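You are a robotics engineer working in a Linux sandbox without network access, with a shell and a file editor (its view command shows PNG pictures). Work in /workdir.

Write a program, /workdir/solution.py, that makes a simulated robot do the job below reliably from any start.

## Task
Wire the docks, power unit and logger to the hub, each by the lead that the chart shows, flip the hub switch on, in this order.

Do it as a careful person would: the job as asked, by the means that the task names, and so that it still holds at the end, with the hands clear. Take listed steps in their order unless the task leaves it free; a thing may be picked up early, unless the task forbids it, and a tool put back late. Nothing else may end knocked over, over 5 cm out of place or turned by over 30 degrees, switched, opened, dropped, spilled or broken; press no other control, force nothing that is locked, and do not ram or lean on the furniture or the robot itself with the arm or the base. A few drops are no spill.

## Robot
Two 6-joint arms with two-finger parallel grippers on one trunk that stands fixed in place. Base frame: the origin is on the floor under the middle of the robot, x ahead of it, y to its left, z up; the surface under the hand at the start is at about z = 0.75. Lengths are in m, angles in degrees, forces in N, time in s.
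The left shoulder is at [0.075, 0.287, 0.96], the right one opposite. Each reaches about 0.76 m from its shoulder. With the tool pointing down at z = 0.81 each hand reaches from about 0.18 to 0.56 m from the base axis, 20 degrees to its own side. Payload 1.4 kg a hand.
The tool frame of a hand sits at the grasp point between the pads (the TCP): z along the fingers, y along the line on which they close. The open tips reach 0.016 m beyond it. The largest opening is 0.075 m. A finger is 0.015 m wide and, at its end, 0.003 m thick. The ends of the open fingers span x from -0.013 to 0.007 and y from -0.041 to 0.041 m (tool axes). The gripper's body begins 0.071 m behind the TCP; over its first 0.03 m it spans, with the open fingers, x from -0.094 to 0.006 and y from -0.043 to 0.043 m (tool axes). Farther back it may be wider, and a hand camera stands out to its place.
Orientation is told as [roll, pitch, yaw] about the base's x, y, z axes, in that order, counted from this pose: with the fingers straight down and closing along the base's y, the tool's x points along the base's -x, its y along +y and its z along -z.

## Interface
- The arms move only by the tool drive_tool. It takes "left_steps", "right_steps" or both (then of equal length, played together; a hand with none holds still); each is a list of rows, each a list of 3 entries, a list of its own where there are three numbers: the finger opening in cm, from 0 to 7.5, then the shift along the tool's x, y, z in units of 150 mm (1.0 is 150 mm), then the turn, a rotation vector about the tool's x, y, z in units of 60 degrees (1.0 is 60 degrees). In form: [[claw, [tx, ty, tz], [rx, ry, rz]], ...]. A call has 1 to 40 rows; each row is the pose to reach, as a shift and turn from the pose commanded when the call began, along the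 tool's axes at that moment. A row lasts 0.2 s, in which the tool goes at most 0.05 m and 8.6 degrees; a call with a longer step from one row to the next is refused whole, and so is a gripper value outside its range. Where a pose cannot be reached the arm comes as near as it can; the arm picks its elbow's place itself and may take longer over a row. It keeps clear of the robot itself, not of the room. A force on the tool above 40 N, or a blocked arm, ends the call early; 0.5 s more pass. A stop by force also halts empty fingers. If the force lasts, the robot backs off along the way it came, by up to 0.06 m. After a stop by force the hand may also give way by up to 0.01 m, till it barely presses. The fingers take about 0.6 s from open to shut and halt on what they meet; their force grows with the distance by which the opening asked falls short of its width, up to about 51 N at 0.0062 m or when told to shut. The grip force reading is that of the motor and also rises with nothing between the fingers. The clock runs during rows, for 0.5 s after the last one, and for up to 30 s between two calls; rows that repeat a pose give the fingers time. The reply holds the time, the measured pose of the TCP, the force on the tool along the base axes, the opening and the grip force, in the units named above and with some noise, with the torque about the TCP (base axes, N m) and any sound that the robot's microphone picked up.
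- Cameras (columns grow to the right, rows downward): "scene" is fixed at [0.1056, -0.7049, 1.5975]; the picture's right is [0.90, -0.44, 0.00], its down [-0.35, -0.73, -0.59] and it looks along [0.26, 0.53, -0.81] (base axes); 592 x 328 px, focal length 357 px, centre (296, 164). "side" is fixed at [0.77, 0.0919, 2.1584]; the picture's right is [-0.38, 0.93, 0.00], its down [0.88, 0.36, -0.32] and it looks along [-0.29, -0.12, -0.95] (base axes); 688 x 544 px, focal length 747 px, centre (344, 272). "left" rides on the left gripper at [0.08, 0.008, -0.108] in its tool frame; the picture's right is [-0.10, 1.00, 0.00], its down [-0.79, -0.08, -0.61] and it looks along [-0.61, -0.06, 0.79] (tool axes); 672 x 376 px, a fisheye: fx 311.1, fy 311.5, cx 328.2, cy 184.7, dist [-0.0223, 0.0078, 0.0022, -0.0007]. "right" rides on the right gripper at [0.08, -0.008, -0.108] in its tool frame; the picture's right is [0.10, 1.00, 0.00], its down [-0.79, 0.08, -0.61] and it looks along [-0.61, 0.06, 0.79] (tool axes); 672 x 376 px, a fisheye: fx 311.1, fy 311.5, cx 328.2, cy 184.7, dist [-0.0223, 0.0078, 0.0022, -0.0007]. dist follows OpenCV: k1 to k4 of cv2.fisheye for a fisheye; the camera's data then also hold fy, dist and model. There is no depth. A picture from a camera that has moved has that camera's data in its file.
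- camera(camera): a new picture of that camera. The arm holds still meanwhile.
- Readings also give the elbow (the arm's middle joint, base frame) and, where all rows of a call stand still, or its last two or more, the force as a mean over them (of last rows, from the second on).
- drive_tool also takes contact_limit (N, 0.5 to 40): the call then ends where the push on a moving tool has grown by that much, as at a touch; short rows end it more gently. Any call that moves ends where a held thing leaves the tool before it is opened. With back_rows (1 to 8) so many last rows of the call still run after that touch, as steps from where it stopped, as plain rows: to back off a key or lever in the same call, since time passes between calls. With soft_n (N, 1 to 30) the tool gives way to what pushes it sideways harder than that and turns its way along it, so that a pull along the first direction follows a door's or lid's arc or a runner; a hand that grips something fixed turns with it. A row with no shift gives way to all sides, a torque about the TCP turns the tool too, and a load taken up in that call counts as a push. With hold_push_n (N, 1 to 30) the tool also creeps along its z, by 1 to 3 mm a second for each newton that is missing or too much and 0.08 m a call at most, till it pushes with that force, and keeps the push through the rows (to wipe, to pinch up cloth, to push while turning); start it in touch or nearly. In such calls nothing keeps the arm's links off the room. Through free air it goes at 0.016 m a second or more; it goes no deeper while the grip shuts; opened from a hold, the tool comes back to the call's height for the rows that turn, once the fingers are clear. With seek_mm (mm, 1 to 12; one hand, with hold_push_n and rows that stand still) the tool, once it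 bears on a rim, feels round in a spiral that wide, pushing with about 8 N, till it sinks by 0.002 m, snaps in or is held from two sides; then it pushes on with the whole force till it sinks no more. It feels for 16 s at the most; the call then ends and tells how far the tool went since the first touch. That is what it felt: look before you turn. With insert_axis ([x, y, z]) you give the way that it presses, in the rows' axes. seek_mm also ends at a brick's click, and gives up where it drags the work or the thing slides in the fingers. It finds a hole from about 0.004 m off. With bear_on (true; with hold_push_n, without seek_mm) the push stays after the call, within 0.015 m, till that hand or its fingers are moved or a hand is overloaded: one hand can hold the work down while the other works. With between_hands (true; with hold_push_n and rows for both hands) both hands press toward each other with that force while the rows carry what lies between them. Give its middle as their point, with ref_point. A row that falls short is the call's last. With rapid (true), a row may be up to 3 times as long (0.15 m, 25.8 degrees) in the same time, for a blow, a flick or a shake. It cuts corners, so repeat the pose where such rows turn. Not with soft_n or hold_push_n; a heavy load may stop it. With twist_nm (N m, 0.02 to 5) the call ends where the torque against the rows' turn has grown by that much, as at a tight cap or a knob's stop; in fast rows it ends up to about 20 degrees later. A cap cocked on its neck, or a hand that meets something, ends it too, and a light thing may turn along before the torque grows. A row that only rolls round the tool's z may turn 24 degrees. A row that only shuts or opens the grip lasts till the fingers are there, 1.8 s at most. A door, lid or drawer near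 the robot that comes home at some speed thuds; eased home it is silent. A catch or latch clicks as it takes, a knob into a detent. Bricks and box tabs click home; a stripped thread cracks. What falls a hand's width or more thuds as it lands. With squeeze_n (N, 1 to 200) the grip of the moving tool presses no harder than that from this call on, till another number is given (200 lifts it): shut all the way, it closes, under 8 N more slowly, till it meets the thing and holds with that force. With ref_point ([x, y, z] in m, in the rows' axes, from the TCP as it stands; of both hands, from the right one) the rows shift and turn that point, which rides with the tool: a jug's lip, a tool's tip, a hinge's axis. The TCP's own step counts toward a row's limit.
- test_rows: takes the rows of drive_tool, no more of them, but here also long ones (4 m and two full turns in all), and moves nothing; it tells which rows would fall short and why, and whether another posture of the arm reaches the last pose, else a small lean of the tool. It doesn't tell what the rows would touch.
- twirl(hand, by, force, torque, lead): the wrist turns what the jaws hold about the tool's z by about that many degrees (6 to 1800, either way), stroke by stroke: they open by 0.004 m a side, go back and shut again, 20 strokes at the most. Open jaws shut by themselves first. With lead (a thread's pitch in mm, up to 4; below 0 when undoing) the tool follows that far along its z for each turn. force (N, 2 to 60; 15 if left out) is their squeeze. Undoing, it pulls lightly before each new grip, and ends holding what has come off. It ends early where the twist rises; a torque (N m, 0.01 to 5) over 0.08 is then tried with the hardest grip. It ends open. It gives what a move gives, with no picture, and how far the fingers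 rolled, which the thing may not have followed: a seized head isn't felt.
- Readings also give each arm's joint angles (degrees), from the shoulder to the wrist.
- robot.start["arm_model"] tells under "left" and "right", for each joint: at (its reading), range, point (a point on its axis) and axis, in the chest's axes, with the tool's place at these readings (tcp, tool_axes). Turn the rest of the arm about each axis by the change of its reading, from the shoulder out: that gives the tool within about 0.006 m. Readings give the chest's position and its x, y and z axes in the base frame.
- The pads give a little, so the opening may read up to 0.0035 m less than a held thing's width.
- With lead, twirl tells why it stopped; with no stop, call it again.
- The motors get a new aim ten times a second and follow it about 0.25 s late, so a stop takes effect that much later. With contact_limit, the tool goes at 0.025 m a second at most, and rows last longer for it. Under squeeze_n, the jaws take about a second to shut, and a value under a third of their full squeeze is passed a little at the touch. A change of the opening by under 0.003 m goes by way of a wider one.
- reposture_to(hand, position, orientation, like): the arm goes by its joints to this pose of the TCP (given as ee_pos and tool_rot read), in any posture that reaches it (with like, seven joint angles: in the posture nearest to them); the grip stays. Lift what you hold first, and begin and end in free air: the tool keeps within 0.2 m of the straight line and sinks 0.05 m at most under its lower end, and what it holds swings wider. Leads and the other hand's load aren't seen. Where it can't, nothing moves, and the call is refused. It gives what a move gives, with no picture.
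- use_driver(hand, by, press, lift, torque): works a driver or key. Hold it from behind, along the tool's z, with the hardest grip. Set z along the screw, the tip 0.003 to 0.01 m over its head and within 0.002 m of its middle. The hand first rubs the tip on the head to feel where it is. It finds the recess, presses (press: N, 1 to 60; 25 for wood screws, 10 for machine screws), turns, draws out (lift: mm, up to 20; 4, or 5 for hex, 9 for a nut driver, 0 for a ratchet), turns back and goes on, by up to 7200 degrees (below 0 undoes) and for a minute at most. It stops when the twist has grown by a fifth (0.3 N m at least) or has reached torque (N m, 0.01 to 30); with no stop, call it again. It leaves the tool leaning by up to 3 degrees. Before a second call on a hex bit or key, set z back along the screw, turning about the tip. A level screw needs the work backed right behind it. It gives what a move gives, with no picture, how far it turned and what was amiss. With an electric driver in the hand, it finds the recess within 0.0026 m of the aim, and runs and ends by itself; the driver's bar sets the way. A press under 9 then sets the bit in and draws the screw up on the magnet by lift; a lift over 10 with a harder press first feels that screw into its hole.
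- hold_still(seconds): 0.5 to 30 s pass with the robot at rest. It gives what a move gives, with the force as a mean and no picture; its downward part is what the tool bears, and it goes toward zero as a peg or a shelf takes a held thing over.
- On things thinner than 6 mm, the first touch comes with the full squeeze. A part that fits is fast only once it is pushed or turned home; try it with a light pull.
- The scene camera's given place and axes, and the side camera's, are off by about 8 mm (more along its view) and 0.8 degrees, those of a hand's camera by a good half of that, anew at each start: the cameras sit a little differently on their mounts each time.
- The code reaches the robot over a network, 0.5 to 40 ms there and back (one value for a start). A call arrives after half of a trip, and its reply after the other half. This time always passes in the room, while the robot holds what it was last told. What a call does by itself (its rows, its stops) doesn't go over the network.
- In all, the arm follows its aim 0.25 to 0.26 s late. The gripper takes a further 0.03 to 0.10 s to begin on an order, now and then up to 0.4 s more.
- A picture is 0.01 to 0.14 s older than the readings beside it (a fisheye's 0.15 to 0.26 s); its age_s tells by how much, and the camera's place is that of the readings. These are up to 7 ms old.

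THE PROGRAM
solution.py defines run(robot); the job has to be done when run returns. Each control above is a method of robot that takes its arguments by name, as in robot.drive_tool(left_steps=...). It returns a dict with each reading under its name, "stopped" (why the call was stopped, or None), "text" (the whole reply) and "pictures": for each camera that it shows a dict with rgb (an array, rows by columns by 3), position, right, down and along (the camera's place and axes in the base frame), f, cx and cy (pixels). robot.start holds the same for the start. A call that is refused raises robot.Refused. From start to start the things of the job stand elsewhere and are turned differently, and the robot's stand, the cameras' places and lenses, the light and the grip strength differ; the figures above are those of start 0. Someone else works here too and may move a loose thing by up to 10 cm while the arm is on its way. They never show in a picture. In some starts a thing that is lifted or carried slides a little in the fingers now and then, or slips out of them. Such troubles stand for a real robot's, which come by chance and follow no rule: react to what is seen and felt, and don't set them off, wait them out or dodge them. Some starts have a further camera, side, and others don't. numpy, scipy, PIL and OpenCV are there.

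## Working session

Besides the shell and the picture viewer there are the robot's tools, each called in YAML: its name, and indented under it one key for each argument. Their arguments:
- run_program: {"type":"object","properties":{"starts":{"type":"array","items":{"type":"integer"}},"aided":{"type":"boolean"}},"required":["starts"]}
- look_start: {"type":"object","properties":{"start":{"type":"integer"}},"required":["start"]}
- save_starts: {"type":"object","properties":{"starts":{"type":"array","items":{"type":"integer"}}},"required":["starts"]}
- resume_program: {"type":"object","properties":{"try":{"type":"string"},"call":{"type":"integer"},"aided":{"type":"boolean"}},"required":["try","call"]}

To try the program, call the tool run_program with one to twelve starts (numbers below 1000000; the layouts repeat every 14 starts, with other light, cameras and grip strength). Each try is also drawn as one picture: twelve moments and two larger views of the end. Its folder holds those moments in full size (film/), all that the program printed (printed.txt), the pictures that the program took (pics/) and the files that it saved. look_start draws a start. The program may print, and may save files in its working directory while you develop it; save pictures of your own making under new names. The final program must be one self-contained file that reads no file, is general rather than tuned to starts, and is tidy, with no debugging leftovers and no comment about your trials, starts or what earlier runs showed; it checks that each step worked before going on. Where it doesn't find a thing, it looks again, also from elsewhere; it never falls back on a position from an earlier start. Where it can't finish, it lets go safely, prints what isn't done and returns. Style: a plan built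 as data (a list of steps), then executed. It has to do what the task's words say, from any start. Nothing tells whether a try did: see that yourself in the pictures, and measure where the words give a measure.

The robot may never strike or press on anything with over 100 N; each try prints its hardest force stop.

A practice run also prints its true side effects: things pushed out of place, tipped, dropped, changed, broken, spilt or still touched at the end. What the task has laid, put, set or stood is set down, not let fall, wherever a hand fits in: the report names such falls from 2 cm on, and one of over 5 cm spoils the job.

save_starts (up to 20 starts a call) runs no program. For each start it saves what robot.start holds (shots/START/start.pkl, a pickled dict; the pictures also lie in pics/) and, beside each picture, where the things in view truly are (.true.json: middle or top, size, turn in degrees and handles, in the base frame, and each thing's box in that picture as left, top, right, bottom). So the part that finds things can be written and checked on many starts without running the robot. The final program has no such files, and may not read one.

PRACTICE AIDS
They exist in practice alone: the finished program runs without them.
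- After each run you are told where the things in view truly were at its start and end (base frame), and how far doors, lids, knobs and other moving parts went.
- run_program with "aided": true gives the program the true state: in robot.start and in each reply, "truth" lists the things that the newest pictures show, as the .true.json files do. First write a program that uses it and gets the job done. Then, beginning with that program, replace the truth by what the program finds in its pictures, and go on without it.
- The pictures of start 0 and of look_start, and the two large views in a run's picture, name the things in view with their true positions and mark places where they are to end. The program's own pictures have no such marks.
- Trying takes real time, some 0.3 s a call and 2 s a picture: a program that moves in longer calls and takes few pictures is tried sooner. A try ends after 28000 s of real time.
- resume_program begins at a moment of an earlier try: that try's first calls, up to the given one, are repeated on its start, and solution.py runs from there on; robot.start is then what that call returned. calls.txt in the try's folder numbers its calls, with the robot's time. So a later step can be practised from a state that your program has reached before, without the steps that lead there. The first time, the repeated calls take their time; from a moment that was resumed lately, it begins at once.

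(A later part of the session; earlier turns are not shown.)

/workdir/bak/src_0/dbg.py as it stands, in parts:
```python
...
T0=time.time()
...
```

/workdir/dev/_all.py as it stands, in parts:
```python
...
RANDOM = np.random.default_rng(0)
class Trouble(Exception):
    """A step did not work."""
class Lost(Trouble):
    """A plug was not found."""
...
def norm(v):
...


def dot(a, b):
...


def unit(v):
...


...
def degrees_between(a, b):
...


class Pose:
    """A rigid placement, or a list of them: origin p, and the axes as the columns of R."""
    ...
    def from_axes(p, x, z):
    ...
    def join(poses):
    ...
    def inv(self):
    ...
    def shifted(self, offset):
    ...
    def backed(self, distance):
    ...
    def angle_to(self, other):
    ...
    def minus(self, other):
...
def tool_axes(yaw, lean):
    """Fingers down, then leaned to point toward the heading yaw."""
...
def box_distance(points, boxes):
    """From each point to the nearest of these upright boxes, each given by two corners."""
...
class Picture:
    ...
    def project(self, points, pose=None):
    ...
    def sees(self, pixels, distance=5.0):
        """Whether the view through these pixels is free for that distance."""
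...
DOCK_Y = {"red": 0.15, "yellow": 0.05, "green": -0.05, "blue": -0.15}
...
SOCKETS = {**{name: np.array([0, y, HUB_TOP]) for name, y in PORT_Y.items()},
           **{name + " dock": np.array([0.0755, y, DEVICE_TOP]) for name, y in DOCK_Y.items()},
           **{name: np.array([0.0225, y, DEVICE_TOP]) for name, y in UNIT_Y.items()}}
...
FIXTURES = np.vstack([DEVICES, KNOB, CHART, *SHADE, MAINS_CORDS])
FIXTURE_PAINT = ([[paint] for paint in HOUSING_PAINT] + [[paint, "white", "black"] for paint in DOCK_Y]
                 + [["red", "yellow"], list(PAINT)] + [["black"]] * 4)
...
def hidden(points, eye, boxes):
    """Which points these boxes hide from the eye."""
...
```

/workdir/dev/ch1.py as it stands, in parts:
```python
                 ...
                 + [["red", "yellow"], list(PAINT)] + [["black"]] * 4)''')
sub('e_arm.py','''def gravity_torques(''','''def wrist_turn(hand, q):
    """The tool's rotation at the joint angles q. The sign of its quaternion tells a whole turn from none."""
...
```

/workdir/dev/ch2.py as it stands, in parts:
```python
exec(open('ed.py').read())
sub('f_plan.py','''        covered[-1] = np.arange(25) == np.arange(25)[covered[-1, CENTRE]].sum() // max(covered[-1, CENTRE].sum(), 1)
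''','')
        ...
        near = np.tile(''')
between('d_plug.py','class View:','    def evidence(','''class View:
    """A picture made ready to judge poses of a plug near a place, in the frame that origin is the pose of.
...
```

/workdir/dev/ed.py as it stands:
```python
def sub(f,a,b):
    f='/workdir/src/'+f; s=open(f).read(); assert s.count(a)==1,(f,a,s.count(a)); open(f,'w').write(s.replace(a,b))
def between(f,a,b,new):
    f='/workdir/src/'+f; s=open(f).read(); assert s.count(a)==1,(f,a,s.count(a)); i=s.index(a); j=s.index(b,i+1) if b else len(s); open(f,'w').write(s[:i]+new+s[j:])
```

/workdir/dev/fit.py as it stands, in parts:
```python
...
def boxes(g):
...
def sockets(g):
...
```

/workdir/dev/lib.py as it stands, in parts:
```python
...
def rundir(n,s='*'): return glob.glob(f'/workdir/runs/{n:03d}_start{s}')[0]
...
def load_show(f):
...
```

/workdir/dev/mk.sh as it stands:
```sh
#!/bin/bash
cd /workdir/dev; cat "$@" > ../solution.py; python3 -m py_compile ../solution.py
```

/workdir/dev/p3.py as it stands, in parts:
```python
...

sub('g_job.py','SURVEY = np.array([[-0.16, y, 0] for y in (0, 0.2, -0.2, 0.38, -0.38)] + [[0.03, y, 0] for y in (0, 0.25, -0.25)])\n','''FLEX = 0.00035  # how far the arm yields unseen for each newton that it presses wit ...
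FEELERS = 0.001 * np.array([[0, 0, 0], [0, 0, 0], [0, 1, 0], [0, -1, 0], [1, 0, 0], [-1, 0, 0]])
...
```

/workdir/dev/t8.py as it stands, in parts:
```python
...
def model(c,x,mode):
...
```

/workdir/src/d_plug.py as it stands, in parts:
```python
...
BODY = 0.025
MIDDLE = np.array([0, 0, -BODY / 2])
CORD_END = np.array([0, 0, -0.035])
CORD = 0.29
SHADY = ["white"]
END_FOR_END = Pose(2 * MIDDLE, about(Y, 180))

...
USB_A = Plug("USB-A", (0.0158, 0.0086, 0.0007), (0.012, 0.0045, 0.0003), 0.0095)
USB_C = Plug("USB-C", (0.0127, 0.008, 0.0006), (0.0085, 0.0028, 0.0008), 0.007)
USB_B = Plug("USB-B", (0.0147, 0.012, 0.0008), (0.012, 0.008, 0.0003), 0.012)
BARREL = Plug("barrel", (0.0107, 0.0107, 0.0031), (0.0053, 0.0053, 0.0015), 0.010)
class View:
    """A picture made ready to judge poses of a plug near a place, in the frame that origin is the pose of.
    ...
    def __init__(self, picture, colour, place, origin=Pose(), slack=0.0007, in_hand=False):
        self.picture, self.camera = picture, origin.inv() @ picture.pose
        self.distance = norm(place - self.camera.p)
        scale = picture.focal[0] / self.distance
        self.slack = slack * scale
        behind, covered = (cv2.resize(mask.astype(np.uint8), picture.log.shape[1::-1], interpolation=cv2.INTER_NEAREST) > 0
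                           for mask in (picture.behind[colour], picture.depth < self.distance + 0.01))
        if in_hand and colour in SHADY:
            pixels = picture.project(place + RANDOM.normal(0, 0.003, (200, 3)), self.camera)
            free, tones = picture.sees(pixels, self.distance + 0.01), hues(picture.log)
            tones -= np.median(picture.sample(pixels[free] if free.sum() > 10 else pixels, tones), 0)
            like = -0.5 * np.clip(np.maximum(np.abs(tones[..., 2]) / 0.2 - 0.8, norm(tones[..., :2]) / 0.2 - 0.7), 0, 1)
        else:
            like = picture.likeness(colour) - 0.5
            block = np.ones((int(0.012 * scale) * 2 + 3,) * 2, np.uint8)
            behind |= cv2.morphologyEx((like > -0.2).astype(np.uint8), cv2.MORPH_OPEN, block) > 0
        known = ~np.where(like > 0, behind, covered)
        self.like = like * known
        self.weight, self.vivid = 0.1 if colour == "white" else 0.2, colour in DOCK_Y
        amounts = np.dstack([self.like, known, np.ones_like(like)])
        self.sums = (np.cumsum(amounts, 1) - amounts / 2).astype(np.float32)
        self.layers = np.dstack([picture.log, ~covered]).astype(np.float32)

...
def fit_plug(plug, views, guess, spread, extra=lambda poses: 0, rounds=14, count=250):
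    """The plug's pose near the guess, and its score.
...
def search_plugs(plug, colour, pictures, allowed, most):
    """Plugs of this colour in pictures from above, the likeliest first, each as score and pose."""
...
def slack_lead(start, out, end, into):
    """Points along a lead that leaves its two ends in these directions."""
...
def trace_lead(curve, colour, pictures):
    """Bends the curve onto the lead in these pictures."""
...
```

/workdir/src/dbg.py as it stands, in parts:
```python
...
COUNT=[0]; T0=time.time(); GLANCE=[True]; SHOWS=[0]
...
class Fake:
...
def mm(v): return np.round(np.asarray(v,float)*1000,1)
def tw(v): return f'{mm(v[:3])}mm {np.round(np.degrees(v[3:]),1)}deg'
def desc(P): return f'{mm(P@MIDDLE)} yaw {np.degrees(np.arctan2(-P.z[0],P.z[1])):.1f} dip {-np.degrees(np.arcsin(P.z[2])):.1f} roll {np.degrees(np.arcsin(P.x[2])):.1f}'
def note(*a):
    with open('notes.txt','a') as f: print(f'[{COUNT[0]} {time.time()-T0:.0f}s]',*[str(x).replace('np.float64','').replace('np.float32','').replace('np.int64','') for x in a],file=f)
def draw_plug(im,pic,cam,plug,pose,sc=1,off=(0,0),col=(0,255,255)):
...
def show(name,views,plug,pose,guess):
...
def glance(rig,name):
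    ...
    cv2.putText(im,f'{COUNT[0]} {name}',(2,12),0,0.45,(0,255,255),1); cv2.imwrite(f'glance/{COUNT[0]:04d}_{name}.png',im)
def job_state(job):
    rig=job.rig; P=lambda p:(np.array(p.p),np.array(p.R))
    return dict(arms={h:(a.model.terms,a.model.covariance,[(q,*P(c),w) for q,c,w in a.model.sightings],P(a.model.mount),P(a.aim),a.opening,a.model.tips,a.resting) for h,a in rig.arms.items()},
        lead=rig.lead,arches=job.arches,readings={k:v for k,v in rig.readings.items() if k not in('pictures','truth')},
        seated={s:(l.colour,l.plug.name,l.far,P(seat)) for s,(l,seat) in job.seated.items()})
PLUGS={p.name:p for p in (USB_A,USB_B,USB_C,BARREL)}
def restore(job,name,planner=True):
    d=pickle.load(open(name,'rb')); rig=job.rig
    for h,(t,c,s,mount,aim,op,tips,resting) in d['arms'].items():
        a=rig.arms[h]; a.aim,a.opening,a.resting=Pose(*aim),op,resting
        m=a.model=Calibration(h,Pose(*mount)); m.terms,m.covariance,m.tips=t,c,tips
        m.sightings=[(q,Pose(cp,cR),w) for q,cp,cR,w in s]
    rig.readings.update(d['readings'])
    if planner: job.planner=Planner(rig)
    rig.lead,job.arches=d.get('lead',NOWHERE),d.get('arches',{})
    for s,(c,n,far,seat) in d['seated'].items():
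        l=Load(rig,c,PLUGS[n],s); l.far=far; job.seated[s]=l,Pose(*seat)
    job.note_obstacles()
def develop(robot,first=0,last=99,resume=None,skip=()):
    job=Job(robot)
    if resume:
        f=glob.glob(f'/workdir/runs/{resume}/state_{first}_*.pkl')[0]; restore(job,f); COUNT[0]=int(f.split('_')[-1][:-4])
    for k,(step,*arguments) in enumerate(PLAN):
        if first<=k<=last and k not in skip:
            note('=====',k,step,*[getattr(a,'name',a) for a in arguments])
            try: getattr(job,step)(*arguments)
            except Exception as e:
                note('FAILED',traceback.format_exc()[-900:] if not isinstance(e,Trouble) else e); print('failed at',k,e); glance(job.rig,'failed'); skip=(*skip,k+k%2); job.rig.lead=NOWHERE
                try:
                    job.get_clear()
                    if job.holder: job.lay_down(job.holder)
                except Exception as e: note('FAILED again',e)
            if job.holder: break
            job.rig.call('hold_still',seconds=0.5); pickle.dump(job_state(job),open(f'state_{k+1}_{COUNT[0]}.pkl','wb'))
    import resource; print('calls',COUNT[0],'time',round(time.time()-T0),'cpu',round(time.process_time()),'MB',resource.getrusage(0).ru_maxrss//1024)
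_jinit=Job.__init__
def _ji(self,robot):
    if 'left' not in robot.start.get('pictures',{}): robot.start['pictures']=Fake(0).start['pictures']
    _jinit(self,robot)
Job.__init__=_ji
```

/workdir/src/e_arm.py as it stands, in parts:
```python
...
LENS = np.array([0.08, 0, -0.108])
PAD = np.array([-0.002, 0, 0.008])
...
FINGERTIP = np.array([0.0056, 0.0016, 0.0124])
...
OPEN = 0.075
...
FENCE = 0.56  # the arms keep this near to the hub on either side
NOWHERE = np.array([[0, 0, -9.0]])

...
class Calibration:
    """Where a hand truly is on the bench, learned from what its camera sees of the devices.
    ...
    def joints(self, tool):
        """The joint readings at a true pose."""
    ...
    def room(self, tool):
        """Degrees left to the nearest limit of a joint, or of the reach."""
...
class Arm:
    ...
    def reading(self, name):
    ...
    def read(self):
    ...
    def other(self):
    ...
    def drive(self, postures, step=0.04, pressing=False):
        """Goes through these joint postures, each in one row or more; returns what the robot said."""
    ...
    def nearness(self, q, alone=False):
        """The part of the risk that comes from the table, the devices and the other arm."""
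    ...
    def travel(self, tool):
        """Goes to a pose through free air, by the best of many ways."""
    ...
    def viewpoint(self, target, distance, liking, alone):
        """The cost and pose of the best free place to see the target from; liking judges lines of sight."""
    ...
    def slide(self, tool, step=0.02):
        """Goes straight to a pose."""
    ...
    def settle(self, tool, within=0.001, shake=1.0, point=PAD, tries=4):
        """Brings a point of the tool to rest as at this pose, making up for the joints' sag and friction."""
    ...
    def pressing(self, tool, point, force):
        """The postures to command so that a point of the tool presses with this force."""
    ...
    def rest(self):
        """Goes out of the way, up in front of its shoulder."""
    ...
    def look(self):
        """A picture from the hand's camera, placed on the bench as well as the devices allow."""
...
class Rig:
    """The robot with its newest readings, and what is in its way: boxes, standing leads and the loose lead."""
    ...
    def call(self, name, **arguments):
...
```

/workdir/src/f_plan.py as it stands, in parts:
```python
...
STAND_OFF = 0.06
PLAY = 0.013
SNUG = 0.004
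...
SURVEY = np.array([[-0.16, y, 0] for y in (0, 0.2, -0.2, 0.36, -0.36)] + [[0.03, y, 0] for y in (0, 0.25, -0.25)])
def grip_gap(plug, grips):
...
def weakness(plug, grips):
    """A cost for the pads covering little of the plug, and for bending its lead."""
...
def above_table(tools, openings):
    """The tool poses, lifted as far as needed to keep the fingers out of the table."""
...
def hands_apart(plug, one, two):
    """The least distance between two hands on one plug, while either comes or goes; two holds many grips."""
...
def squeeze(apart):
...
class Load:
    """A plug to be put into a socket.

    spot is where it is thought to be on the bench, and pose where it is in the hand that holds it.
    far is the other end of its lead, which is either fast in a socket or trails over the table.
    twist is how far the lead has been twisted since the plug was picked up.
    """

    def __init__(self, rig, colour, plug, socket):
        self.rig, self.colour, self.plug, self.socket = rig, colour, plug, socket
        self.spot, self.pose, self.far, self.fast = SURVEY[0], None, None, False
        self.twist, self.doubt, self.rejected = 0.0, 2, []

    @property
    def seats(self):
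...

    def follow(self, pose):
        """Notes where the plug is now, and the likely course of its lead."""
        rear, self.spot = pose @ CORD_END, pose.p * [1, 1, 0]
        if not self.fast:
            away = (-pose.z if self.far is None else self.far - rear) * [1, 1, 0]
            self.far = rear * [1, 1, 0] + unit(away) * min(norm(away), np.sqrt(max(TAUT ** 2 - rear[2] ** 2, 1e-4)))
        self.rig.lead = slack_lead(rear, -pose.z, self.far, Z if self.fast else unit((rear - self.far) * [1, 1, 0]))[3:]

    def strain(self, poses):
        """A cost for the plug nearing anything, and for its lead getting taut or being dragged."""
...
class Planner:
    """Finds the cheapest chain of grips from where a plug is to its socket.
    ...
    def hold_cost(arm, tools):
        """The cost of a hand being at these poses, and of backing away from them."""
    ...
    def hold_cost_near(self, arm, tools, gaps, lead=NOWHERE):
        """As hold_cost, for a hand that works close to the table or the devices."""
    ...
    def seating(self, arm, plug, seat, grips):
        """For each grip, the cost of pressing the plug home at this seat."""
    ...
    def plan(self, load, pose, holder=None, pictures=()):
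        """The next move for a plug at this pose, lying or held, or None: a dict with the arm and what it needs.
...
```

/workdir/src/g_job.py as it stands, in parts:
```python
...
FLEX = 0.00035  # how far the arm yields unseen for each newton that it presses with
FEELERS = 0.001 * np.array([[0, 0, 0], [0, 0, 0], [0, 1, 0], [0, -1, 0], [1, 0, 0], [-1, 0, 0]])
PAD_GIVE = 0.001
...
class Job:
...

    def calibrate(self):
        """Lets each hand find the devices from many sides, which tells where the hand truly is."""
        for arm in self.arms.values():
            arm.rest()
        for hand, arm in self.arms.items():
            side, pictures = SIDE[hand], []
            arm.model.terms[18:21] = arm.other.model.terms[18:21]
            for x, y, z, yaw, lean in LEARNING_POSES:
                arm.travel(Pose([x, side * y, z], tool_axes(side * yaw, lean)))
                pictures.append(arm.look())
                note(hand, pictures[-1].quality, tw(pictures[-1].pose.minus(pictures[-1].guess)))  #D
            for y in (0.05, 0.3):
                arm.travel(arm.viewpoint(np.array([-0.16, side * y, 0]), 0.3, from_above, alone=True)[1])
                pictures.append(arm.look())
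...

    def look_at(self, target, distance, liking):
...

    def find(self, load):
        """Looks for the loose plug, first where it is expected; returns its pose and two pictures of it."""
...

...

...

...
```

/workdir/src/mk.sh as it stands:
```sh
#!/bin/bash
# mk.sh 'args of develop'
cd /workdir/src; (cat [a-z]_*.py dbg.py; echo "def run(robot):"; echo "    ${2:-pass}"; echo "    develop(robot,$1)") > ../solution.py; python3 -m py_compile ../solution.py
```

```bash
cd /workdir/dev; cat > ch3.py <<'E'
exec(open('ed.py').read())
sub('d_plug.py','SHADY = ["white"]\n','')
sub('d_plug.py','colour in SHADY','colour == "white"')
sub('f_plan.py','''    def __init__(self, rig, colour, plug, socket):
        self.rig, self.colour, self.plug, self.socket = rig, colour, plug, socket
        self.spot, self.pose, self.far, self.fast = SURVEY[0], None, None, False
        self.twist, self.doubt, self.rejected = 0.0, 2, []
''','''    def __init__(self, rig, colour, plug, sockets):
        self.rig, self.colour, self.plug, self.sockets, self.socket = rig, colour, plug, sockets, sockets[0]
        self.spot, self.pose, self.far, self.fast = SURVEY[0], None, None, False
        self.twist, self.doubt, self.strikes = 0.0, 2, NOWHERE
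''')
sub('f_plan.py','''    """A plug to be put into a socket.
''','''    """A plug to be put into one of these sockets.
''')
sub('f_plan.py','''    twist is how far the lead has been twisted since the plug was picked up.
''','''    twist is how far the lead has been twisted since the plug was picked up, and doubt how unsure pose is.
    strikes are places at which the plug was sought in vain.
''')
sub('f_plan.py','''    def follow(self, pose):''','''    def strike(self, spot, times):
        self.strikes = np.vstack([self.strikes] + [spot] * times)

    def may_lie_at(self, spots):
        near = not self.fast or norm(spots - self.far) < CORD + 0.04
        return (near & (np.abs(spots[..., 0] + 0.06) < 0.27) & (np.abs(spots[..., 1]) < FENCE)
                & (box_distance(spots, self.rig.boxes[self.rig.boxes[:, 5] > 0.01]) > 0.002)
                & ((norm(spots[..., None, :2] - self.strikes[:, :2]) < 0.015).sum(-1) < 3))

    def follow(self, pose):''')
sub('e_arm.py','NOWHERE = np.array([[0, 0, -9.0]])','NOWHERE = np.array([[9, 9, -9.0]])')
between('g_job.py','FEELERS =','    def calibrate(','''FEELERS = 0.0018 * np.array([[0, 0, 0], [0, 0, 0], [1, 0, 0], [-1, 0, 0], [0, 0.8, 0], [0, -0.8, 0]])
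PAD_GIVE = 0.001
LEAST_FILL = {**dict.fromkeys(DOCK_Y, 0.2), "black": 0.5, "white": -0.45}
LEAST_SHARPNESS = 0.41


def from_above(sights):
    return -6 * sights[:, 2]


def pinched(plug, pose, gap):
    """Where the pads bring a plug that was at this pose in the hand, and which of its axes they close along."""
    misfit = np.abs(gap + PAD_GIVE - plug.size) + (np.abs(pose.R[1, :2]) < 0.45)
    if misfit.min() > 0.0018:
        raise Trouble(f"the fingers are {1000 * gap:.1f} mm apart, which does not fit the plug")
    side, along = misfit.argmin(), unit(pose.z * [1, 0, 1])
    across = np.copysign(1, pose.R[1, side]) * Y
    return Pose.from_axes(pose @ MIDDLE * [1, 0, 1] + BODY / 2 * along, np.cross(across, along) if side else across, along), side


class Job:
    """The steps of the plan.

    ends lists the plugs that belong into sockets so far. seated holds, for each socket that is done,
    its load and the plug's pose.
    """

    def __init__(self, robot):
        self.rig, self.planner = Rig(robot), None
        self.arms, self.ends, self.seated, self.arches = self.rig.arms, [], {}, {}

    @property
    def holder(self):
        return next((arm for arm in self.arms.values() if arm.load), None)

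''')
between('g_job.py','    def find(',None,'''    def find(self, load, leniency):
        """Looks for the loose plug, first where it is expected; returns its pose and pictures of it."""
        places = [spot for spot in SURVEY if not load.fast or norm(spot - load.far) < CORD + 0.05]
        for spot in [load.spot, *sorted(places, key=lambda spot: norm(spot - load.spot))]:
            above = self.look_at(spot, 0.3, from_above)
            found = search_plugs(load.plug, load.colour, [above], load.may_lie_at, 4)
            note('search', load.colour, mm(spot), above.quality, [(round(s), mm(p @ MIDDLE).round().tolist()) for s, p in found])  #D
            for score, guess in found[:2]:
                if score > (8 if load.colour == "white" else 20) and load.may_lie_at(guess @ MIDDLE):
                    pose, pictures = self.inspect(load, guess, above, leniency)
                    if pictures:
                        return pose, [above, *pictures]
                    load.strike(guess @ MIDDLE, 2)
                    load.strike(pose @ MIDDLE, 3)
        load.strikes = NOWHERE
        raise Lost(f"the {load.colour} lead's {load.plug.name} plug was not found")

    def trace(self, load, pose, pictures):
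        """Notes the course of a lead that stands in a socket and has its loose plug at this pose."""
        if load.fast:
            self.rig.lead = trace_lead(slack_lead(pose @ CORD_END, -pose.z, load.far, Z), load.colour, pictures)[3:]

    def inspect(self, load, pose, above, leniency):
        """Takes a close look at what may be the plug. Returns its pose, and two pictures if it is."""
        ray, pictures = unit(pose @ MIDDLE - above.pose.p), [above]
        kinds = (USB_A, USB_C) if load.colour in DOCK_Y and not load.fast else (load.plug,)
        least_fill = LEAST_FILL[load.colour] - 3 * leniency
        pose = pose.shifted(ray * max((pose @ MIDDLE)[2] - 0.015, 0) / max(-ray[2], 0.3))
        self.trace(load, pose, pictures)

        def framed(picture):
            return picture.sees(picture.project(pose @ (1.3 * load.plug.corners)), norm(pose.p - picture.pose.p)).mean() > 0.9

        def aslant(sights):
            apart = sum(np.minimum(degrees_between(sights, pose.p - picture.pose.p), 40) / 12 for picture in pictures)
            steep = np.minimum(-sights[:, 2], 0.65 if pictures else 1)
            return apart + 5 * steep - 1.5 * np.abs(sights @ pose.z) - np.maximum(sights[:, 1], 0)

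        def along_ray(spots):
            return load.may_lie_at(spots) & (norm(np.cross(spots - above.pose.p, ray)) < 0.025)

        for _ in range(3):
            pictures = [picture for picture in pictures if framed(picture)][-1:]
            pictures.append(self.look_at(pose @ MIDDLE, 0.2, aslant))
            starts = [pose] + [pose for _, pose in search_plugs(load.plug, load.colour, pictures, along_ray, 1)]
            views = [View(picture, load.colour, starts[-1] @ MIDDLE) for picture in pictures]
            fits = [(*fit_plug(plug, views, start, [0.002, 0.002, 0.002, 8, 8, 20], resting(plug), 12, 150), plug)
                    for plug in kinds for start in (*starts, starts[-1] @ END_FOR_END)]
            pose, _, plug = max(fits, key=lambda fit: fit[1])
            fill, sharpness = np.transpose([view.agreement(plug, pose) for view in views])
            note('inspect', plug.name, desc(pose), [round(f[1]) for f in fits], np.round([fill, sharpness], 2).T.tolist(), pictures[-1].quality)  #D
            show('inspect', views, plug, pose, starts[-1])  #D
            if not load.may_lie_at(pose @ MIDDLE):
                break
            if framed(pictures[-1]) and (fill[-1] < least_fill or sharpness[-1] < LEAST_SHARPNESS - leniency):
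                break
            if sum(map(framed, pictures)) == 2 and fill[0] > least_fill - 0.4 and sharpness[0] > LEAST_SHARPNESS - 0.07 - leniency:
                return pose, pictures if plug is load.plug else None
        return pose, None

    def pick(self, load, leniency):
        plug = load.plug
        pose, pictures = self.find(load, leniency)
        load.twist, load.far = 0.0, load.far if load.fast else None
        load.follow(pose)
        load.socket = max(load.sockets, key=lambda socket: norm(SOCKETS[socket] - load.far))
        self.trace(load, pose, pictures)
        move = self.planner.plan(load, pose, pictures=pictures[1:])
        if not move:
            raise Lost(f"the {load.colour} plug lies where no hand can take it")
        arm, grip = move["arm"], pose.inv() @ move["tool"]
        arm.other.rest()
        arm.opening = move["width"] + move["play"]
        arm.travel(above_table(move["tool"], arm.opening).backed(STAND_OFF))
        arm.failures.append((arm.model.joints(move["tool"]), 25))
        load.strike(pose @ MIDDLE, 1)
        views = [View(picture, load.colour, pose @ MIDDLE, slack=slack)
                 for picture, slack in zip([*pictures[1:], arm.look()], (0.0015, 0.001, 0.0003))]
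        pose = fit_plug(plug, views, pose, [0.0015, 0.0015, 0.0015, 4, 4, 8], resting(plug))[0]
        fill, sharpness = views[-1].agreement(plug, pose)
        note('pregrasp', desc(pose), np.round([fill, sharpness], 2), 'grip slant', degrees_between(grip.z, Z).round(), mm(grip @ PAD), mm(arm.opening), 'roll', np.degrees(np.arcsin((pose @ grip).y[2])).round())  #D
        show('pregrasp', views, plug, pose, pose)  #D
        if fill < LEAST_FILL[load.colour] - 0.5 or sharpness < LEAST_SHARPNESS - 0.1 - leniency:
            raise Trouble(f"the {load.colour} plug is no longer where it was")
        wide, tool = (above_table(pose @ grip, opening) for opening in (arm.opening, move["width"] + SNUG))
        arm.settle(wide.backed(0.015), 0.0015, tries=3)
        arm.settle(wide.backed(0.004), 0.0015, 0.5, tries=1)
        if norm(wide.p - tool.p) > 0.0008:
            arm.drive([arm.model.joints(wide) + arm.sag])
            arm.grip(move["width"] + SNUG)
        if (tool @ FINGERTIP)[2] < 0.008:
            arm.drive([arm.pressing(tool.backed(-0.002), FINGERTIP, -force * Z) + arm.sag for force in (0, 1, 2)])
        else:
            arm.settle(tool, shake=0.5, tries=1)
        note('at grasp', tw(arm.pose.minus(tool)))  #D
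        gap = arm.grip(0)
        note('gap', mm(gap))  #D
        load.pose, arm.load = pinched(plug, tool.inv() @ pose, gap)[0], load
        load.doubt, load.strikes = 2, load.strikes[:-1]
        arm.failures.pop()
        arm.slide(tool.backed(STAND_OFF))

    def measure(self, arm):
        """Finds how the plug sits in the hand, by both hands' cameras, and returns their pictures."""
        load, pictures = arm.load, [arm.look(), arm.other.look()]
        guess, side = pinched(load.plug, load.pose, arm.gap)
        views = [View(picture, load.colour, guess @ MIDDLE, pictures[0].tool, slack, in_hand=True)
                 for picture, slack in zip(pictures, (0.0003, 0.0013))]
        loose, fits = np.arange(3) != side, []
        for start, doubt, handicap in ((guess, load.doubt, 0), (guess, 6, 15), (guess, 6, 15), (guess @ END_FOR_END, 4, 25)):
            spread = np.concatenate([np.where(loose, 0.0008 * doubt, 0.0004), np.where(loose, 1.5, 3 * doubt)])
            pose, score = fit_plug(load.plug, views, start, spread)
            fits.append((score - handicap, pose))
        pose = max(fits, key=lambda fit: fit[0])[1]
        agreement = np.array([view.agreement(load.plug, pose) for view in views])  #D
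        note('measure', arm.hand, mm(arm.gap), mm(pose @ MIDDLE - load.pose @ MIDDLE), np.degrees(pose.minus(load.pose)[3:]).round(1), 'slant', degrees_between(pose.z, Z).round(), [round(f[0]) for f in fits], agreement.round(2).tolist(), [p.quality for p in pictures], *[mm(p.pose.p - p.guess.p) for p in pictures])  #D
        show('measure', views, load.plug, pose, guess)  #D
        load.pose, load.doubt = pose, 1.3
        return pictures

    def hand_over(self, giver, step):
        load, taker, grips = giver.load, giver.other, step["grips"]
        plug, width = load.plug, float(grip_gap(load.plug, grips[0]))
        tool = step["place"] @ load.pose.inv()
        if giver.nearness(giver.model.joints(tool)) > 1 + giver.nearness(giver.model.joints(tool), alone=True):
            taker.rest()
        giver.travel(tool)
        taker.opening = width + PLAY
        taker.travel((giver.pose @ load.pose @ grips[step["station"]]).backed(STAND_OFF))
        before = load.pose
        own, seen = self.measure(giver)
        if before.angle_to(load.pose) > 25:
            raise Trouble(f"the {load.colour} plug has turned in the fingers")
        pose = own.tool @ load.pose
        views = [View(picture, load.colour, pose @ MIDDLE, slack=slack, in_hand=True)
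                 for picture, slack in ((own, 0.001), (seen, 0.0001))]
        pose = fit_plug(plug, views, pose, [0.001, 0.001, 0.001, 1, 1, 1])[0]
        costs = squeeze(hands_apart(plug, load.pose.inv(), grips)) + step["onward"]
        note('handover', costs.round(1), step['station'])  #D
        if not costs.min() < step["onward"][step["station"]] + 12:
            raise Trouble("there is no room on the plug for the other hand")
        grip = grips[costs.argmin()]
        tool = taker.pose @ seen.tool.inv() @ pose @ grip
        taker.failures.append((taker.model.joints(tool), 25))
        taker.settle(tool.backed(0.025), 0.0012, tries=3)
        taker.settle(tool, 0.001, 0.5, tries=2)
        glance(self.rig, 'meet')  #D
        taken = pinched(plug, grip.inv(), taker.grip(0))[0]
        note('taken', mm(taker.gap), tw(taker.pose.minus(tool)))  #D
        taker.failures.pop()
        leaving = giver.pose.backed(STAND_OFF)
        load.pose, load.doubt, giver.load, taker.load = taken, 2, None, load
        giver.grip(giver.gap + PLAY)
        giver.slide(leaving)
        self.measure(taker)

    def in_plain_view(self, colour, points, sights):
        """For each line of sight, the share of the points that are not hidden and have nothing of this colour behind them."""
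        alike = self.rig.boxes[[colour in paints for paints in self.rig.paints]]
        return 1 - np.mean([hidden(point - 0.012 * sights, point - sights, self.rig.boxes)
                            | hidden(point + 0.015 * sights, point + sights, alike) for point in points], 0)

    def watch(self, arm, seat, before):
        """Lets the other hand look at the plug over its socket, from aside of the lines of sight before."""
        load, watcher = arm.load, arm.other
        points = seat.p + (load.plug.tip[2] + np.array([[0.002], [0.014], [0.026]])) * Z

        def sideways(sights):
            stale = sum(np.exp(-(degrees_between(sights, sight) / 25) ** 2) for sight in before)
            return (4 * np.minimum(np.abs(sights @ arm.pose.y), 0.8) - 4 * np.maximum(-sights[:, 2] - 0.6, 0)
                    + 3 * self.in_plain_view(load.colour, points, sights) - 2 * stale)

        cost, tool = watcher.viewpoint(points[1], 0.225, sideways, alone=False)
        note('watch', round(cost, 1), 'twist', round(load.twist))  #D
        if tool is None:
            raise Trouble("the other hand cannot get a view of the socket")
        watcher.travel(tool)
        glance(self.rig, 'hover')  #D
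        return points[1] - tool @ LENS

    def insert(self, arm, seat):
        load, sights = arm.load, []

        def tool_at(height, carried):
            return seat.shifted((load.plug.tip[2] + height) * Z) @ carried.inv()

        descent = arm.model.joints(tool_at(np.array([[0.05], [0]]), load.pose))
        if (arm.nearness(descent) - arm.nearness(descent, alone=True)).max() > 1:
            arm.other.rest()
        arm.travel(tool_at(0.045, load.pose))
        arm.settle(tool_at(0.012, load.pose), tries=1)
        for attempt, feeler in enumerate(FEELERS):
            if attempt in (0, 3):
                sights.append(self.watch(arm, seat, sights))
            for _ in range(3):
                before, own = load.pose, self.measure(arm)[0]
                carried = arm.pose.inv() @ own.tool @ load.pose
                point = carried @ load.plug.tip
                if before.angle_to(load.pose) < 5:
                    break
                if self.planner.seating(arm, load.plug, seat, Pose.join([load.pose.inv()])) > 12:
                    raise Trouble(f"the {load.colour} plug has turned in the fingers")
                arm.settle(tool_at(0.012, carried), point=point, tries=1)
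            if TRIAL: trial(self, arm, tool_at, carried, point, seat)  #D
            if self.press(arm, tool_at(0, carried).shifted(feeler), point):
                return self.let_go(arm, seat)
            arm.settle(tool_at(0.008, carried), point=point, tries=1)
        arm.failures.append((arm.q, 25))
        raise Trouble(f"the {load.colour} plug did not go into the socket {load.socket}")

    def press(self, arm, tool, point):
        """Presses the plug's tip, a point of the tool, down from this pose. Returns whether the plug snapped in."""
        def pushing(depth, force):
            return arm.pressing(tool.shifted(-depth * Z), point, -force * Z) + arm.sag

        arm.settle(tool.shifted(0.003 * Z), 0.0007, point=point)
        said = arm.drive([pushing(*push) for push in ((0, 0), (0.002, 0), (0.003, 1), (0.004, 2), (0.005, 4), (0.006, 6))], pressing=True)
        note('press', mm(arm.pose @ point - tool @ point), 'snap' in said, arm.reading('force'))  #D
        for force, pressed in ((10, 6), (14, 10), (18, 14), (22, 18)):
            if "snap" in said or "blocked" in said or (tool @ point - arm.pose @ point)[2] < 0.0012 + FLEX * pressed:
                break
            said = arm.drive([pushing(arm.load.plug.tip[2], force)] * 2, pressing=True)
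            note('home', force, mm(arm.pose @ point - tool @ point), 'snap' in said, arm.reading('force'))  #D
        if "snap" not in said:
            keep = arm.load.pose; self.measure(arm); arm.load.pose = keep  #D
            arm.load.doubt = 2
            arm.drive([pushing(0.002, 0), pushing(0, 0)])
        return "snap" in said

    def let_go(self, arm, seat):
        load = arm.load
        load.follow(seat)
        self.seated[load.socket], arm.load = (load, seat), None
        if load.fast:
            self.arches[load.colour], self.rig.lead = self.rig.lead[::2], NOWHERE
        self.note_obstacles()
        arm.drive([arm.q + arm.sag] * 2)
        leaving = arm.pose.backed(STAND_OFF)
        arm.grip(arm.gap + 0.01)
        arm.slide(leaving)
        show('seated', [View(a.look(), load.colour, seat.p) for a in (arm, arm.other)], load.plug, seat, seat)  #D
        glance(self.rig, 'done')  #D

    def note_obstacles(self):
        rig, plugs = self.rig, self.seated.values()
        rig.boxes = np.vstack([FIXTURES] + [[*seat.p[:2] - load.plug.size / 2, 0, *seat.p[:2] + load.plug.size / 2, seat.p[2] - CORD_END[2]]
                                            for load, seat in plugs])
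        rig.paints = FIXTURE_PAINT + [[load.colour] for load, _ in plugs]
        rig.cords = np.vstack([NOWHERE, *self.arches.values()])

    def forget(self, socket):
        """Notes that this socket is empty again."""
        self.arches.pop(self.seated.pop(socket)[0].colour, None)
        self.note_obstacles()

    def unplug(self, socket):
        """Takes a plug out of its socket again, in a grip with which it can be put back, and returns it as a load."""
        (seated, seat), grips = self.seated[socket], self.planner.grips
        plug, load = seated.plug, Load(self.rig, seated.colour, seated.plug, [socket])
        costs = {arm: self.planner.seating(arm, plug, seat, grips) + weakness(plug, grips) for arm in self.arms.values()}
        arm = min(costs, key=lambda arm: costs[arm].min())
        if not np.isfinite(costs[arm].min()):
            raise Trouble(f"no hand can take the plug in the socket {socket}")
        grip = grips[np.unravel_index(costs[arm].argmin(), costs[arm].shape)]
        tool = seat @ grip
        note('unplug', socket, arm.hand, round(costs[arm].min(), 1))  #D
        arm.other.rest()
        arm.opening = float(grip_gap(plug, grip)) + PLAY
        arm.travel(tool.backed(STAND_OFF))
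        arm.failures.append((arm.model.joints(tool), 25))
        arm.look()
        arm.settle(tool.backed(0.025), 0.0012, tries=3)
        arm.settle(tool, 0.001, 0.5, tries=2)
        pinched(plug, grip.inv(), arm.grip(0))
        arm.drive([arm.pressing(tool.shifted(height * Z), PAD, force * Z) + arm.sag
                   for height, force in ((0.001, 3), (0.003, 6), (0.006, 8), (0.012, 8), (0.025, 6), (0.04, 0))])
        glance(self.rig, 'unplugged')  #D
        load.pose, arm.load = pinched(plug, grip.inv(), arm.gap)[0], load
        arm.failures.pop()
        self.rig.popped = False
        self.forget(socket)
        load.far = seated.far
        return load

    def lay_out(self, arm):
        """Lifts the lead until it hangs, so that its far end comes down in the open, well away from the socket."""
        load, socket = arm.load, SOCKETS[arm.load.socket]
        aside = np.sqrt(0.24 ** 2 - (socket[0] + 0.14) ** 2)
        far = min((np.array([-0.14, socket[1] + side * aside, 0]) for side in (1, -1)),
                  key=lambda far: norm(far - load.far) + (abs(far[1]) > 0.33))
        turns = Rotation.random(4000, random_state=RANDOM).as_matrix()
        plugs = Pose(far + 0.3 * Z + 0.06 * turns[..., 2], turns)
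        tools = plugs @ load.pose.inv()
        costs = (self.planner.hold_cost(arm, tools) + 3 * np.maximum(-plugs.z[:, 2], 0) + 2 * tools.z[:, 2]
                 - 2 * plugs.z @ unit(socket - far) + 0.005 * np.abs(arm.model.joints(tools) - arm.q).max(-1))
        note('lay out', mm(load.far), mm(far), round(costs.min(), 1), plugs.z[costs.argmin()].round(2))  #D
        if np.isfinite(costs.min()):
            arm.other.rest()
            arm.travel(tools[costs.argmin()])
            self.rig.call("hold_still", seconds=1.5)
            glance(self.rig, 'hanging')  #D
            load.far, load.twist = far, 0.0

    def lay_down(self, arm):
        """Sets the plug down on the table in front of the hub."""
        load, count = arm.load, 3000
        tools = Pose(RANDOM.uniform([-0.17, -0.3, 0], [-0.09, 0.3, 0], (count, 3)),
                     tool_axes(RANDOM.uniform(-180, 180, count), RANDOM.uniform(-35, 50, count)))
        tools = above_table(tools.shifted((0.003 - (tools @ load.pose @ load.plug.corners)[..., 2].min(1))[:, None] * Z), arm.gap + PLAY)
        plugs = tools @ load.pose
        costs = (self.planner.hold_cost_near(arm, tools, arm.gap + PLAY) + load.strain(plugs.shifted(0.04 * Z))
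                 + 3 * np.abs(plugs.z[:, 2]) + 2 * dot(plugs.z, unit(load.far - plugs.p)) + 5 * norm(tools.p - arm.pose.p))
        tool = tools[costs.argmin()]
        note('lay down', desc(plugs[costs.argmin()]), round(costs.min(), 1))  #D
        if not np.isfinite(costs.min()):
            raise Trouble(f"there is no place to set the {load.colour} plug down")
        arm.other.rest()
        arm.travel(tool.backed(STAND_OFF))
        arm.slide(tool)
        arm.load = None
        arm.grip(arm.gap + PLAY)
        arm.slide(tool.backed(STAND_OFF))

    def get_clear(self):
        """After trouble: opens the empty hands, and takes both away from what they are near."""
        for arm in sorted(self.arms.values(), key=lambda arm: arm.load is not None):
            if arm.load and arm.grip(0) < 0.001:
                arm.load = None
            if not arm.load and arm.opening < arm.gap + 0.005:
                arm.grip(min(max(arm.gap + PLAY, 0.02), OPEN))
            ways = [arm.pose.backed(0.05), arm.pose.shifted(0.04 * Z), arm.pose.backed(0.02)][bool(arm.load):]
            for way in ways if arm.nearness(arm.q) > 3 else []:
                with suppress(Trouble):
                    if arm.model.room(way) > 1:
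                        arm.slide(way)
                        break

    def empty_hands(self):
        """Sets down what a hand holds."""
        for _ in range(3):
            self.get_clear()
            with suppress(Trouble):
                return self.holder and self.lay_down(self.holder)

    def plug_in(self, load):
        """Brings one end of a lead into its socket, trying again after trouble."""
        moves = picks = searches = 0
        for _ in range(24):
            try:
                if not self.holder:
                    moves, picks = 0, picks + 1
                    if picks > 5:
                        break
                    self.pick(load, 0.05 * searches)
                    way = load.far - SOCKETS[load.socket]
                    if not load.fast and (load.handled or norm(way) < 0.17 or way[0] > 0):
                        self.lay_out(self.holder)
                    load.handled = True
                arm, moves = self.holder, moves + 1
                fits = np.abs(arm.gap + PAD_GIVE - load.plug.size).min() < 0.0018
                move = fits and moves < 7 and self.planner.plan(load, arm.pose @ load.pose, arm)
                if not move:
                    self.lay_down(arm)
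                elif move["passes"]:
                    self.hand_over(arm, move["passes"][0])
                else:
                    self.insert(arm, move["seat"])
            except Trouble as trouble:
                note('TROUBLE', trouble)  #D
                glance(self.rig, 'trouble')  #D
                self.get_clear()
                searches += isinstance(trouble, Lost)
            if load.socket in self.seated:
                return
            if searches > (not load.fast):
                break
        raise Trouble(f"the {load.colour} plug did not get into the socket {load.socket}")

    def is_seated(self, socket):
        """Whether a plug is seen in this socket."""
        (load, seat), seen, sharpness = self.seated[socket], [], []
        points = seat.p + np.array([[0.004], [0.014], [0.024]]) * Z

        def plainly(sights):
            stale = sum(np.exp(-(degrees_between(sights, sight) / 25) ** 2) for sight in seen)
            return 4 * self.in_plain_view(load.colour, points, sights) - 5 * np.maximum(-sights[:, 2] - 0.6, 0) - 3 * stale

        for enough in (0.55, 0.5, 0.45):
            picture = self.look_at(points[1], 0.22, plainly)
            seen.append(points[1] - picture.pose.p)
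            sharpness.append(View(picture, load.colour, points[1] + 0.02 * unit(-seen[-1])).agreement(load.plug, seat)[1])
            note('seated?', socket, np.round(sharpness, 2))  #D
            if np.mean(sharpness) > enough - 0.08 * (load.colour == "white"):
                return True
        return False

    def check_plugs(self):
        """If a plug was heard to come out, finds which one."""
        for socket in list(self.seated)[::-1] if self.rig.popped else []:
            if not self.is_seated(socket):
                self.forget(socket)
                break
        self.rig.popped = False

    def next_load(self, undone, stuck):
        """The plug to see to next. When stuck, that is the lead's other one, even if it is in its socket."""
        ends = [end for end in undone if end[0] == undone[0][0]]
        colour, plug, _ = ends[-stuck]
        load = Load(self.rig, colour, plug, [socket for _, kind, socket in ends if kind is plug])
        for socket, (mate, seat) in self.seated.items():
            if mate.colour == colour and stuck:
                load = self.unplug(socket)
                self.lay_out(self.holder)
                return load
            if mate.colour == colour:
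                load.spot, load.far, load.fast = (SOCKETS[load.socket] if mate.fast else mate.far) * [1, 1, 0], seat @ CORD_END, True
        load.handled = stuck or not (load.fast or plug in (USB_A, USB_B, BARREL))
        return load

    def wire(self, colour, *ends):
        """Joins two sockets by a lead, and puts back any plug that comes out meanwhile."""
        self.ends += [(colour, plug, socket) for plug, socket in ends]
        stuck = False
        for _ in range(12):
            try:
                self.check_plugs()
                undone = [end for end in self.ends if end[2] not in self.seated]
                if not undone:
                    return
                note('-----', *[getattr(a, 'name', a) for a in undone[0]], stuck)  #D
                self.plug_in(self.next_load(undone, stuck))
                stuck = False
                for arm in self.arms.values():
                    arm.failures.clear()
                save_state(self)  #D
            except Trouble as trouble:
                note('STUCK', trouble)  #D
                stuck = True
                self.empty_hands()
                if self.holder:
                    break
        raise Trouble(f"the {colour} lead could not be wired")


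PLAN = [
    ("calibrate",),
    ("wire", "yellow", (USB_A, "2"), (USB_C, "yellow dock")),
    ("wire", "green", (USB_A, "3"), (USB_C, "green dock")),
    ("wire", "red", (USB_A, "1"), (USB_C, "red dock")),
    ("wire", "blue", (USB_A, "4"), (USB_C, "blue dock")),
    ("wire", "black", (BARREL, "POWER"), (BARREL, "power unit")),
    ("wire", "white", (USB_B, "DATA"), (USB_B, "logger")),
]


def run(robot):
    job = Job(robot)
    for step, *arguments in PLAN:
        getattr(job, step)(*arguments)

''')
sub('f_plan.py','''        self.twist, self.doubt, self.strikes = 0.0, 2, NOWHERE
''','''        self.twist, self.doubt, self.strikes, self.handled = 0.0, 2, NOWHERE, False
''')
between('dbg.py','def job_state(job):','_jinit=','''def job_state(job):
    rig=job.rig; P=lambda p:(np.array(p.p),np.array(p.R))
    return dict(arms={h:(a.model.terms,a.model.covariance,[(q,*P(c),w) for q,c,w in a.model.sightings],P(a.model.mount),P(a.aim),a.opening,a.model.tips,a.resting) for h,a in rig.arms.items()},
        lead=rig.lead,arches=job.arches,readings={k:v for k,v in rig.readings.items() if k not in('pictures','truth')},
        seated={s:(l.colour,l.plug.name,l.far,P(seat),l.fast) for s,(l,seat) in job.seated.items()})
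def save_state(job):
    job.rig.call('hold_still',seconds=0.5); pickle.dump(job_state(job),open(f'state_{len(job.seated)}_{COUNT[0]}.pkl','wb'))
    if len(job.seated)>=UNTIL[0]: raise SystemExit
PLUGS={p.name:p for p in (USB_A,USB_B,USB_C,BARREL)}
TRIAL=[]; UNTIL=[99]
def restore(job,name,planner=True):
    d=pickle.load(open(name,'rb')); rig=job.rig
    for h,(t,c,s,mount,aim,op,tips,resting) in d['arms'].items():
        a=rig.arms[h]; a.aim,a.opening,a.resting=Pose(*aim),op,resting
        m=a.model=Calibration(h,Pose(*mount)); m.terms,m.covariance,m.tips=t,c,tips
        m.sightings=[(q,Pose(cp,cR),w) for q,cp,cR,w in s]
    rig.readings.update(d['readings'])
    if planner: job.planner=Planner(rig)
    rig.lead,job.arches=d.get('lead',NOWHERE),d.get('arches',{})
    for s,(c,n,far,seat,*fast) in d['seated'].items():
        l=Load(rig,c,PLUGS[n],[s]); l.far=far; l.fast=bool(fast and fast[0]); job.seated[s]=l,Pose(*seat)
    job.note_obstacles()
def develop(robot,steps=range(99),resume=None,until=99):
    job=Job(robot); UNTIL[0]=until
    if resume:
        f=glob.glob(f'/workdir/runs/{resume[0]}/state_*_{resume[1]}.pkl')[0]; restore(job,f); COUNT[0]=resume[1]
    for k in steps:
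        if k>=len(PLAN): break
        step,*arguments=PLAN[k]; note('=====',k,step,*arguments[:1])
        try:
            getattr(job,step)(*arguments)
            if k==0: save_state(job)
        except SystemExit: break
        except Exception as e:
            note('FAILED',traceback.format_exc()[-1200:] if not isinstance(e,Trouble) else e); print('failed at',k,e); glance(job.rig,'failed'); job.rig.lead=NOWHERE
            job.ends=[e for e in job.ends if e[2] in job.seated]
            try: job.empty_hands()
            except Exception as e: note('FAILED again',e)
        if job.holder: break
    import resource; print('seated',len(job.seated),'calls',COUNT[0],'time',round(time.time()-T0),'cpu',round(time.process_time()),'MB',resource.getrusage(0).ru_maxrss//1024)
def trial(job,arm,tool_at,carried,point,seat):
    note('TRIAL',arm.load.plug.name,'tool y',arm.pose.y.round(2))
    for off in TRIAL:
        tool=tool_at(0,carried).shifted(0.001*np.array([*off[:2],0]))
        def pushing(depth,force,side=0*X,lateral=0): return arm.pressing(tool.shifted(side-depth*Z),point,-force*Z+lateral*unit(side))+arm.sag
        e=lambda:mm(arm.pose@point-seat.p)
        arm.settle(tool.shifted(0.003*Z),0.0007,point=point); e0=e()
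        arm.drive([pushing(*p) for p in ((0,0),(0.002,0),(0.003,1),(0.004,2),(0.005,4))],pressing=True); e1=e(); e2=None
        if e1[2]>-2.8:
            radii=np.r_[np.linspace(0.3,1,17),0.6,0.3]; a=np.arange(len(radii))*np.pi/3.5
            arm.drive([pushing(0.004,off[2],0.001*off[3]*r*np.array([np.cos(t),np.sin(t),0]),off[4]*r) for r,t in zip(radii,a)]+[pushing(0.005,4)],pressing=True); e2=e()
        note('trial',off,e0,e1,e2,'in' if e2 is None else 'WIGGLED IN' if e2[2]<e1[2]-1.5 else 'out')
        arm.drive([pushing(0.002,0),pushing(0,0)]); arm.settle(tool_at(0.008,carried),point=point,tries=1)
        if off is TRIAL[-1] or TRIAL.index(off)%4==3:
            arm.load.doubt=2; own=job.measure(arm)[0]; carried=arm.pose.inv()@own.tool@arm.load.pose; point=carried@arm.load.plug.tip
''')
E
python3 ch3.py; cat > t11.py <<'E'
exec(open('lib.py').read())
import time
# offline planner check on stored pregrasps
d=rundir(28,sys.argv[1]); OLD=[("yellow",USB_A,"2"),("yellow",USB_C,"yellow dock"),("green",USB_A,"3"),("green",USB_C,"green dock"),("red",USB_A,"1"),("red",USB_C,"red dock"),("blue",USB_A,"4"),("blue",USB_C,"blue dock"),("black",BARREL,"POWER"),("black",BARREL,"power unit"),("white",USB_B,"DATA"),("white",USB_B,"logger")]
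planner=None
for k in range(1,13):
    fs=glob.glob(d+f'/state_{k}_*'); 
    if not fs: continue
    n=int(fs[0].split('_')[-1][:-4]); job=Job(Fake(int(sys.argv[1]))); restore(job,fs[0],False)
    t=time.time()
    if planner is None: planner=Planner(job.rig); print('init',round(time.time()-t,1))
    planner.rig=job.rig
    f=[f for f in sorted(glob.glob(d+'/show/*pregrasp.pkl')) if int(f.split('/')[-1][:4])>n]
    if not f: continue
    views,plug,pose,_=load_show(f[0]); c,p,s=OLD[k-1]
    if plug is not p: continue
    load=Load(job.rig,c,p,[s])
    if k%2==0: load.far,load.fast=job.seated[OLD[k-2][2]][1]@CORD_END,True
    load.follow(pose); t=time.time(); print(k,c,p.name,desc(pose),end=' ')
    planner.plan(load,pose,pictures=[v.picture for v in views[:2]]); print('      ',round(time.time()-t,1),'s')
E
python3 t11.py 1 2>&1 | sed 's/np.float64//g;s/np.int64//g;s/np.float32//g' | cut -c1-260
```

```text
init 8.5
1 yellow USB-A [-207.8  -28.5    5.7] yaw 4.3 dip -2.0 roll -1.5 plan right 1 7.0 start 0.7 seat 1.1 twist 0 62 5 1 ('right', ((-90), (3), (-1.0)), ((45), (0), (-23.0)), (0.0), (2.6), (0.6))
       2.3 s
2 yellow USB-C [ -95.3 -162.6   11.8] yaw 103.1 dip 20.0 roll -6.6 plan right 2 14.3 start 0.9 seat 1.5 twist 0 76 8 2 ('right', ((90), (1), (-25.0)), ((-70), (0), (3.0)), (0.3), (1.9), (1.2)) ('left', ((-70), (0), (3.0)), ((35), (0), (-23.0)), (0.0), (3.5), (
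       2.0 s
3 green USB-A [-181.5   69.8    4.5] yaw -175.6 dip -0.5 roll -0.2 plan right 0 7.7 start 4.4 seat 3.3 twist 0 54 4 0
       1.8 s
4 green USB-C [-150.1  178.3   11.6] yaw 45.3 dip 28.5 roll -15.6 plan right 2 14.7 start 1.3 seat 1.7 twist 0 65 36 3 ('right', ((-52), (3), (-25.0)), ((-90), (2), (1.0)), (0.0), (2.5), (0.7)) ('left', ((-90), (2), (1.0)), ((35), (2), (-25.0)), (0.0), (3.1), 
       3.7 s
5 red USB-A [-154.7   -2.2    4.6] yaw 179.9 dip -0.0 roll -0.8 plan right 1 8.4 start 2.0 seat 2.1 twist 0 69 7 1 ('right', ((-90), (3), (-3.0)), ((45), (2), (-23.0)), (0.4), (1.3), (0.6))
       2.4 s
6 red USB-C [-59.9 214.8  11.6] yaw 57.8 dip 11.1 roll -18.7 plan left 1 9.2 start 1.5 seat 2.7 twist 0 74 14 1 ('left', ((123), (1), (-1.0)), ((45), (0), (-25.0)), (0.6), (1.5), (0.8))
       2.1 s
7 blue USB-A [-110.5   25.2    4.3] yaw 0.5 dip 0.3 roll 0.1 plan right 1 7.1 start 0.8 seat 1.7 twist 0 56 1 1 ('right', ((-90), (3), (-1.0)), ((58), (0), (-23.0)), (0.0), (2.3), (0.3))
       1.9 s
8 blue USB-C [ -52.  -172.5   13.8] yaw 135.0 dip 10.5 roll -22.9 plan right 2 14.2 start 1.2 seat 2.9 twist 0 121 18 2 ('right', ((90), (1), (-23.0)), ((123), (2), (3.0)), (0.0), (1.4), (0.8)) ('left', ((123), (2), (3.0)), ((35), (2), (-25.0)), (0.2), (2.4), 
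       2.3 s
9 black barrel [-70.5 111.5   5.5] yaw 179.4 dip -1.0 roll 0.1 plan left 1 7.0 start 0.6 seat 1.3 twist 0 40 9 1 ('left', ((-90), (3), (-1.0)), ((45), (2), (-23.0)), (0.2), (2.2), (0.6))
       3.9 s
10 black barrel [137.5 275.6   5.7] yaw -53.3 dip 4.1 roll -0.5 plan left 2 19.2 start 7.0 seat 0.7 twist 0 7 15 2 ('left', ((-52), (3), (-21.0)), ((-90), (0), (3.0)), (0.6), (2.2), (1.4)) ('right', ((-90), (0), (3.0)), ((45), (1), (-19.0)), (0.2), (2.7), (0.5
       3.1 s
11 white USB-B [-86.  -94.9   6.5] yaw 17.1 dip -0.9 roll -1.7 plan right 1 7.5 start 0.8 seat 1.4 twist 0 17 2 1 ('right', ((-90), (3), (1.0)), ((58), (0), (-21.0)), (0.0), (3.0), (0.3))
       2.5 s
```

```bash
cd /workdir/dev; python3 - <<'E'
exec(open('ed.py').read())
sub('g_job.py','load.handled = stuck or not (load.fast or plug in (USB_A, USB_B, BARREL))','load.handled = stuck')
E
cd ..; src/mk.sh 'steps=[1],resume=("028_start0",63)' 'TRIAL[:]=[(x,y,*v) for v in ((2,4,1.5),(2.5,5,3)) for x,y in ((2.2,0),(-2.2,0),(0,2.2),(0,-2.2),(3.5,0),(-3.5,0),(0,3.5),(0,-3.5))]'; tail -3 solution.py
```

```text
def run(robot):
    TRIAL[:]=[(x,y,*v) for v in ((2,4,1.5),(2.5,5,3)) for x,y in ((2.2,0),(-2.2,0),(0,2.2),(0,-2.2),(3.5,0),(-3.5,0),(0,3.5),(0,-3.5))]
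    develop(robot,steps=[1],resume=("028_start0",63))
```

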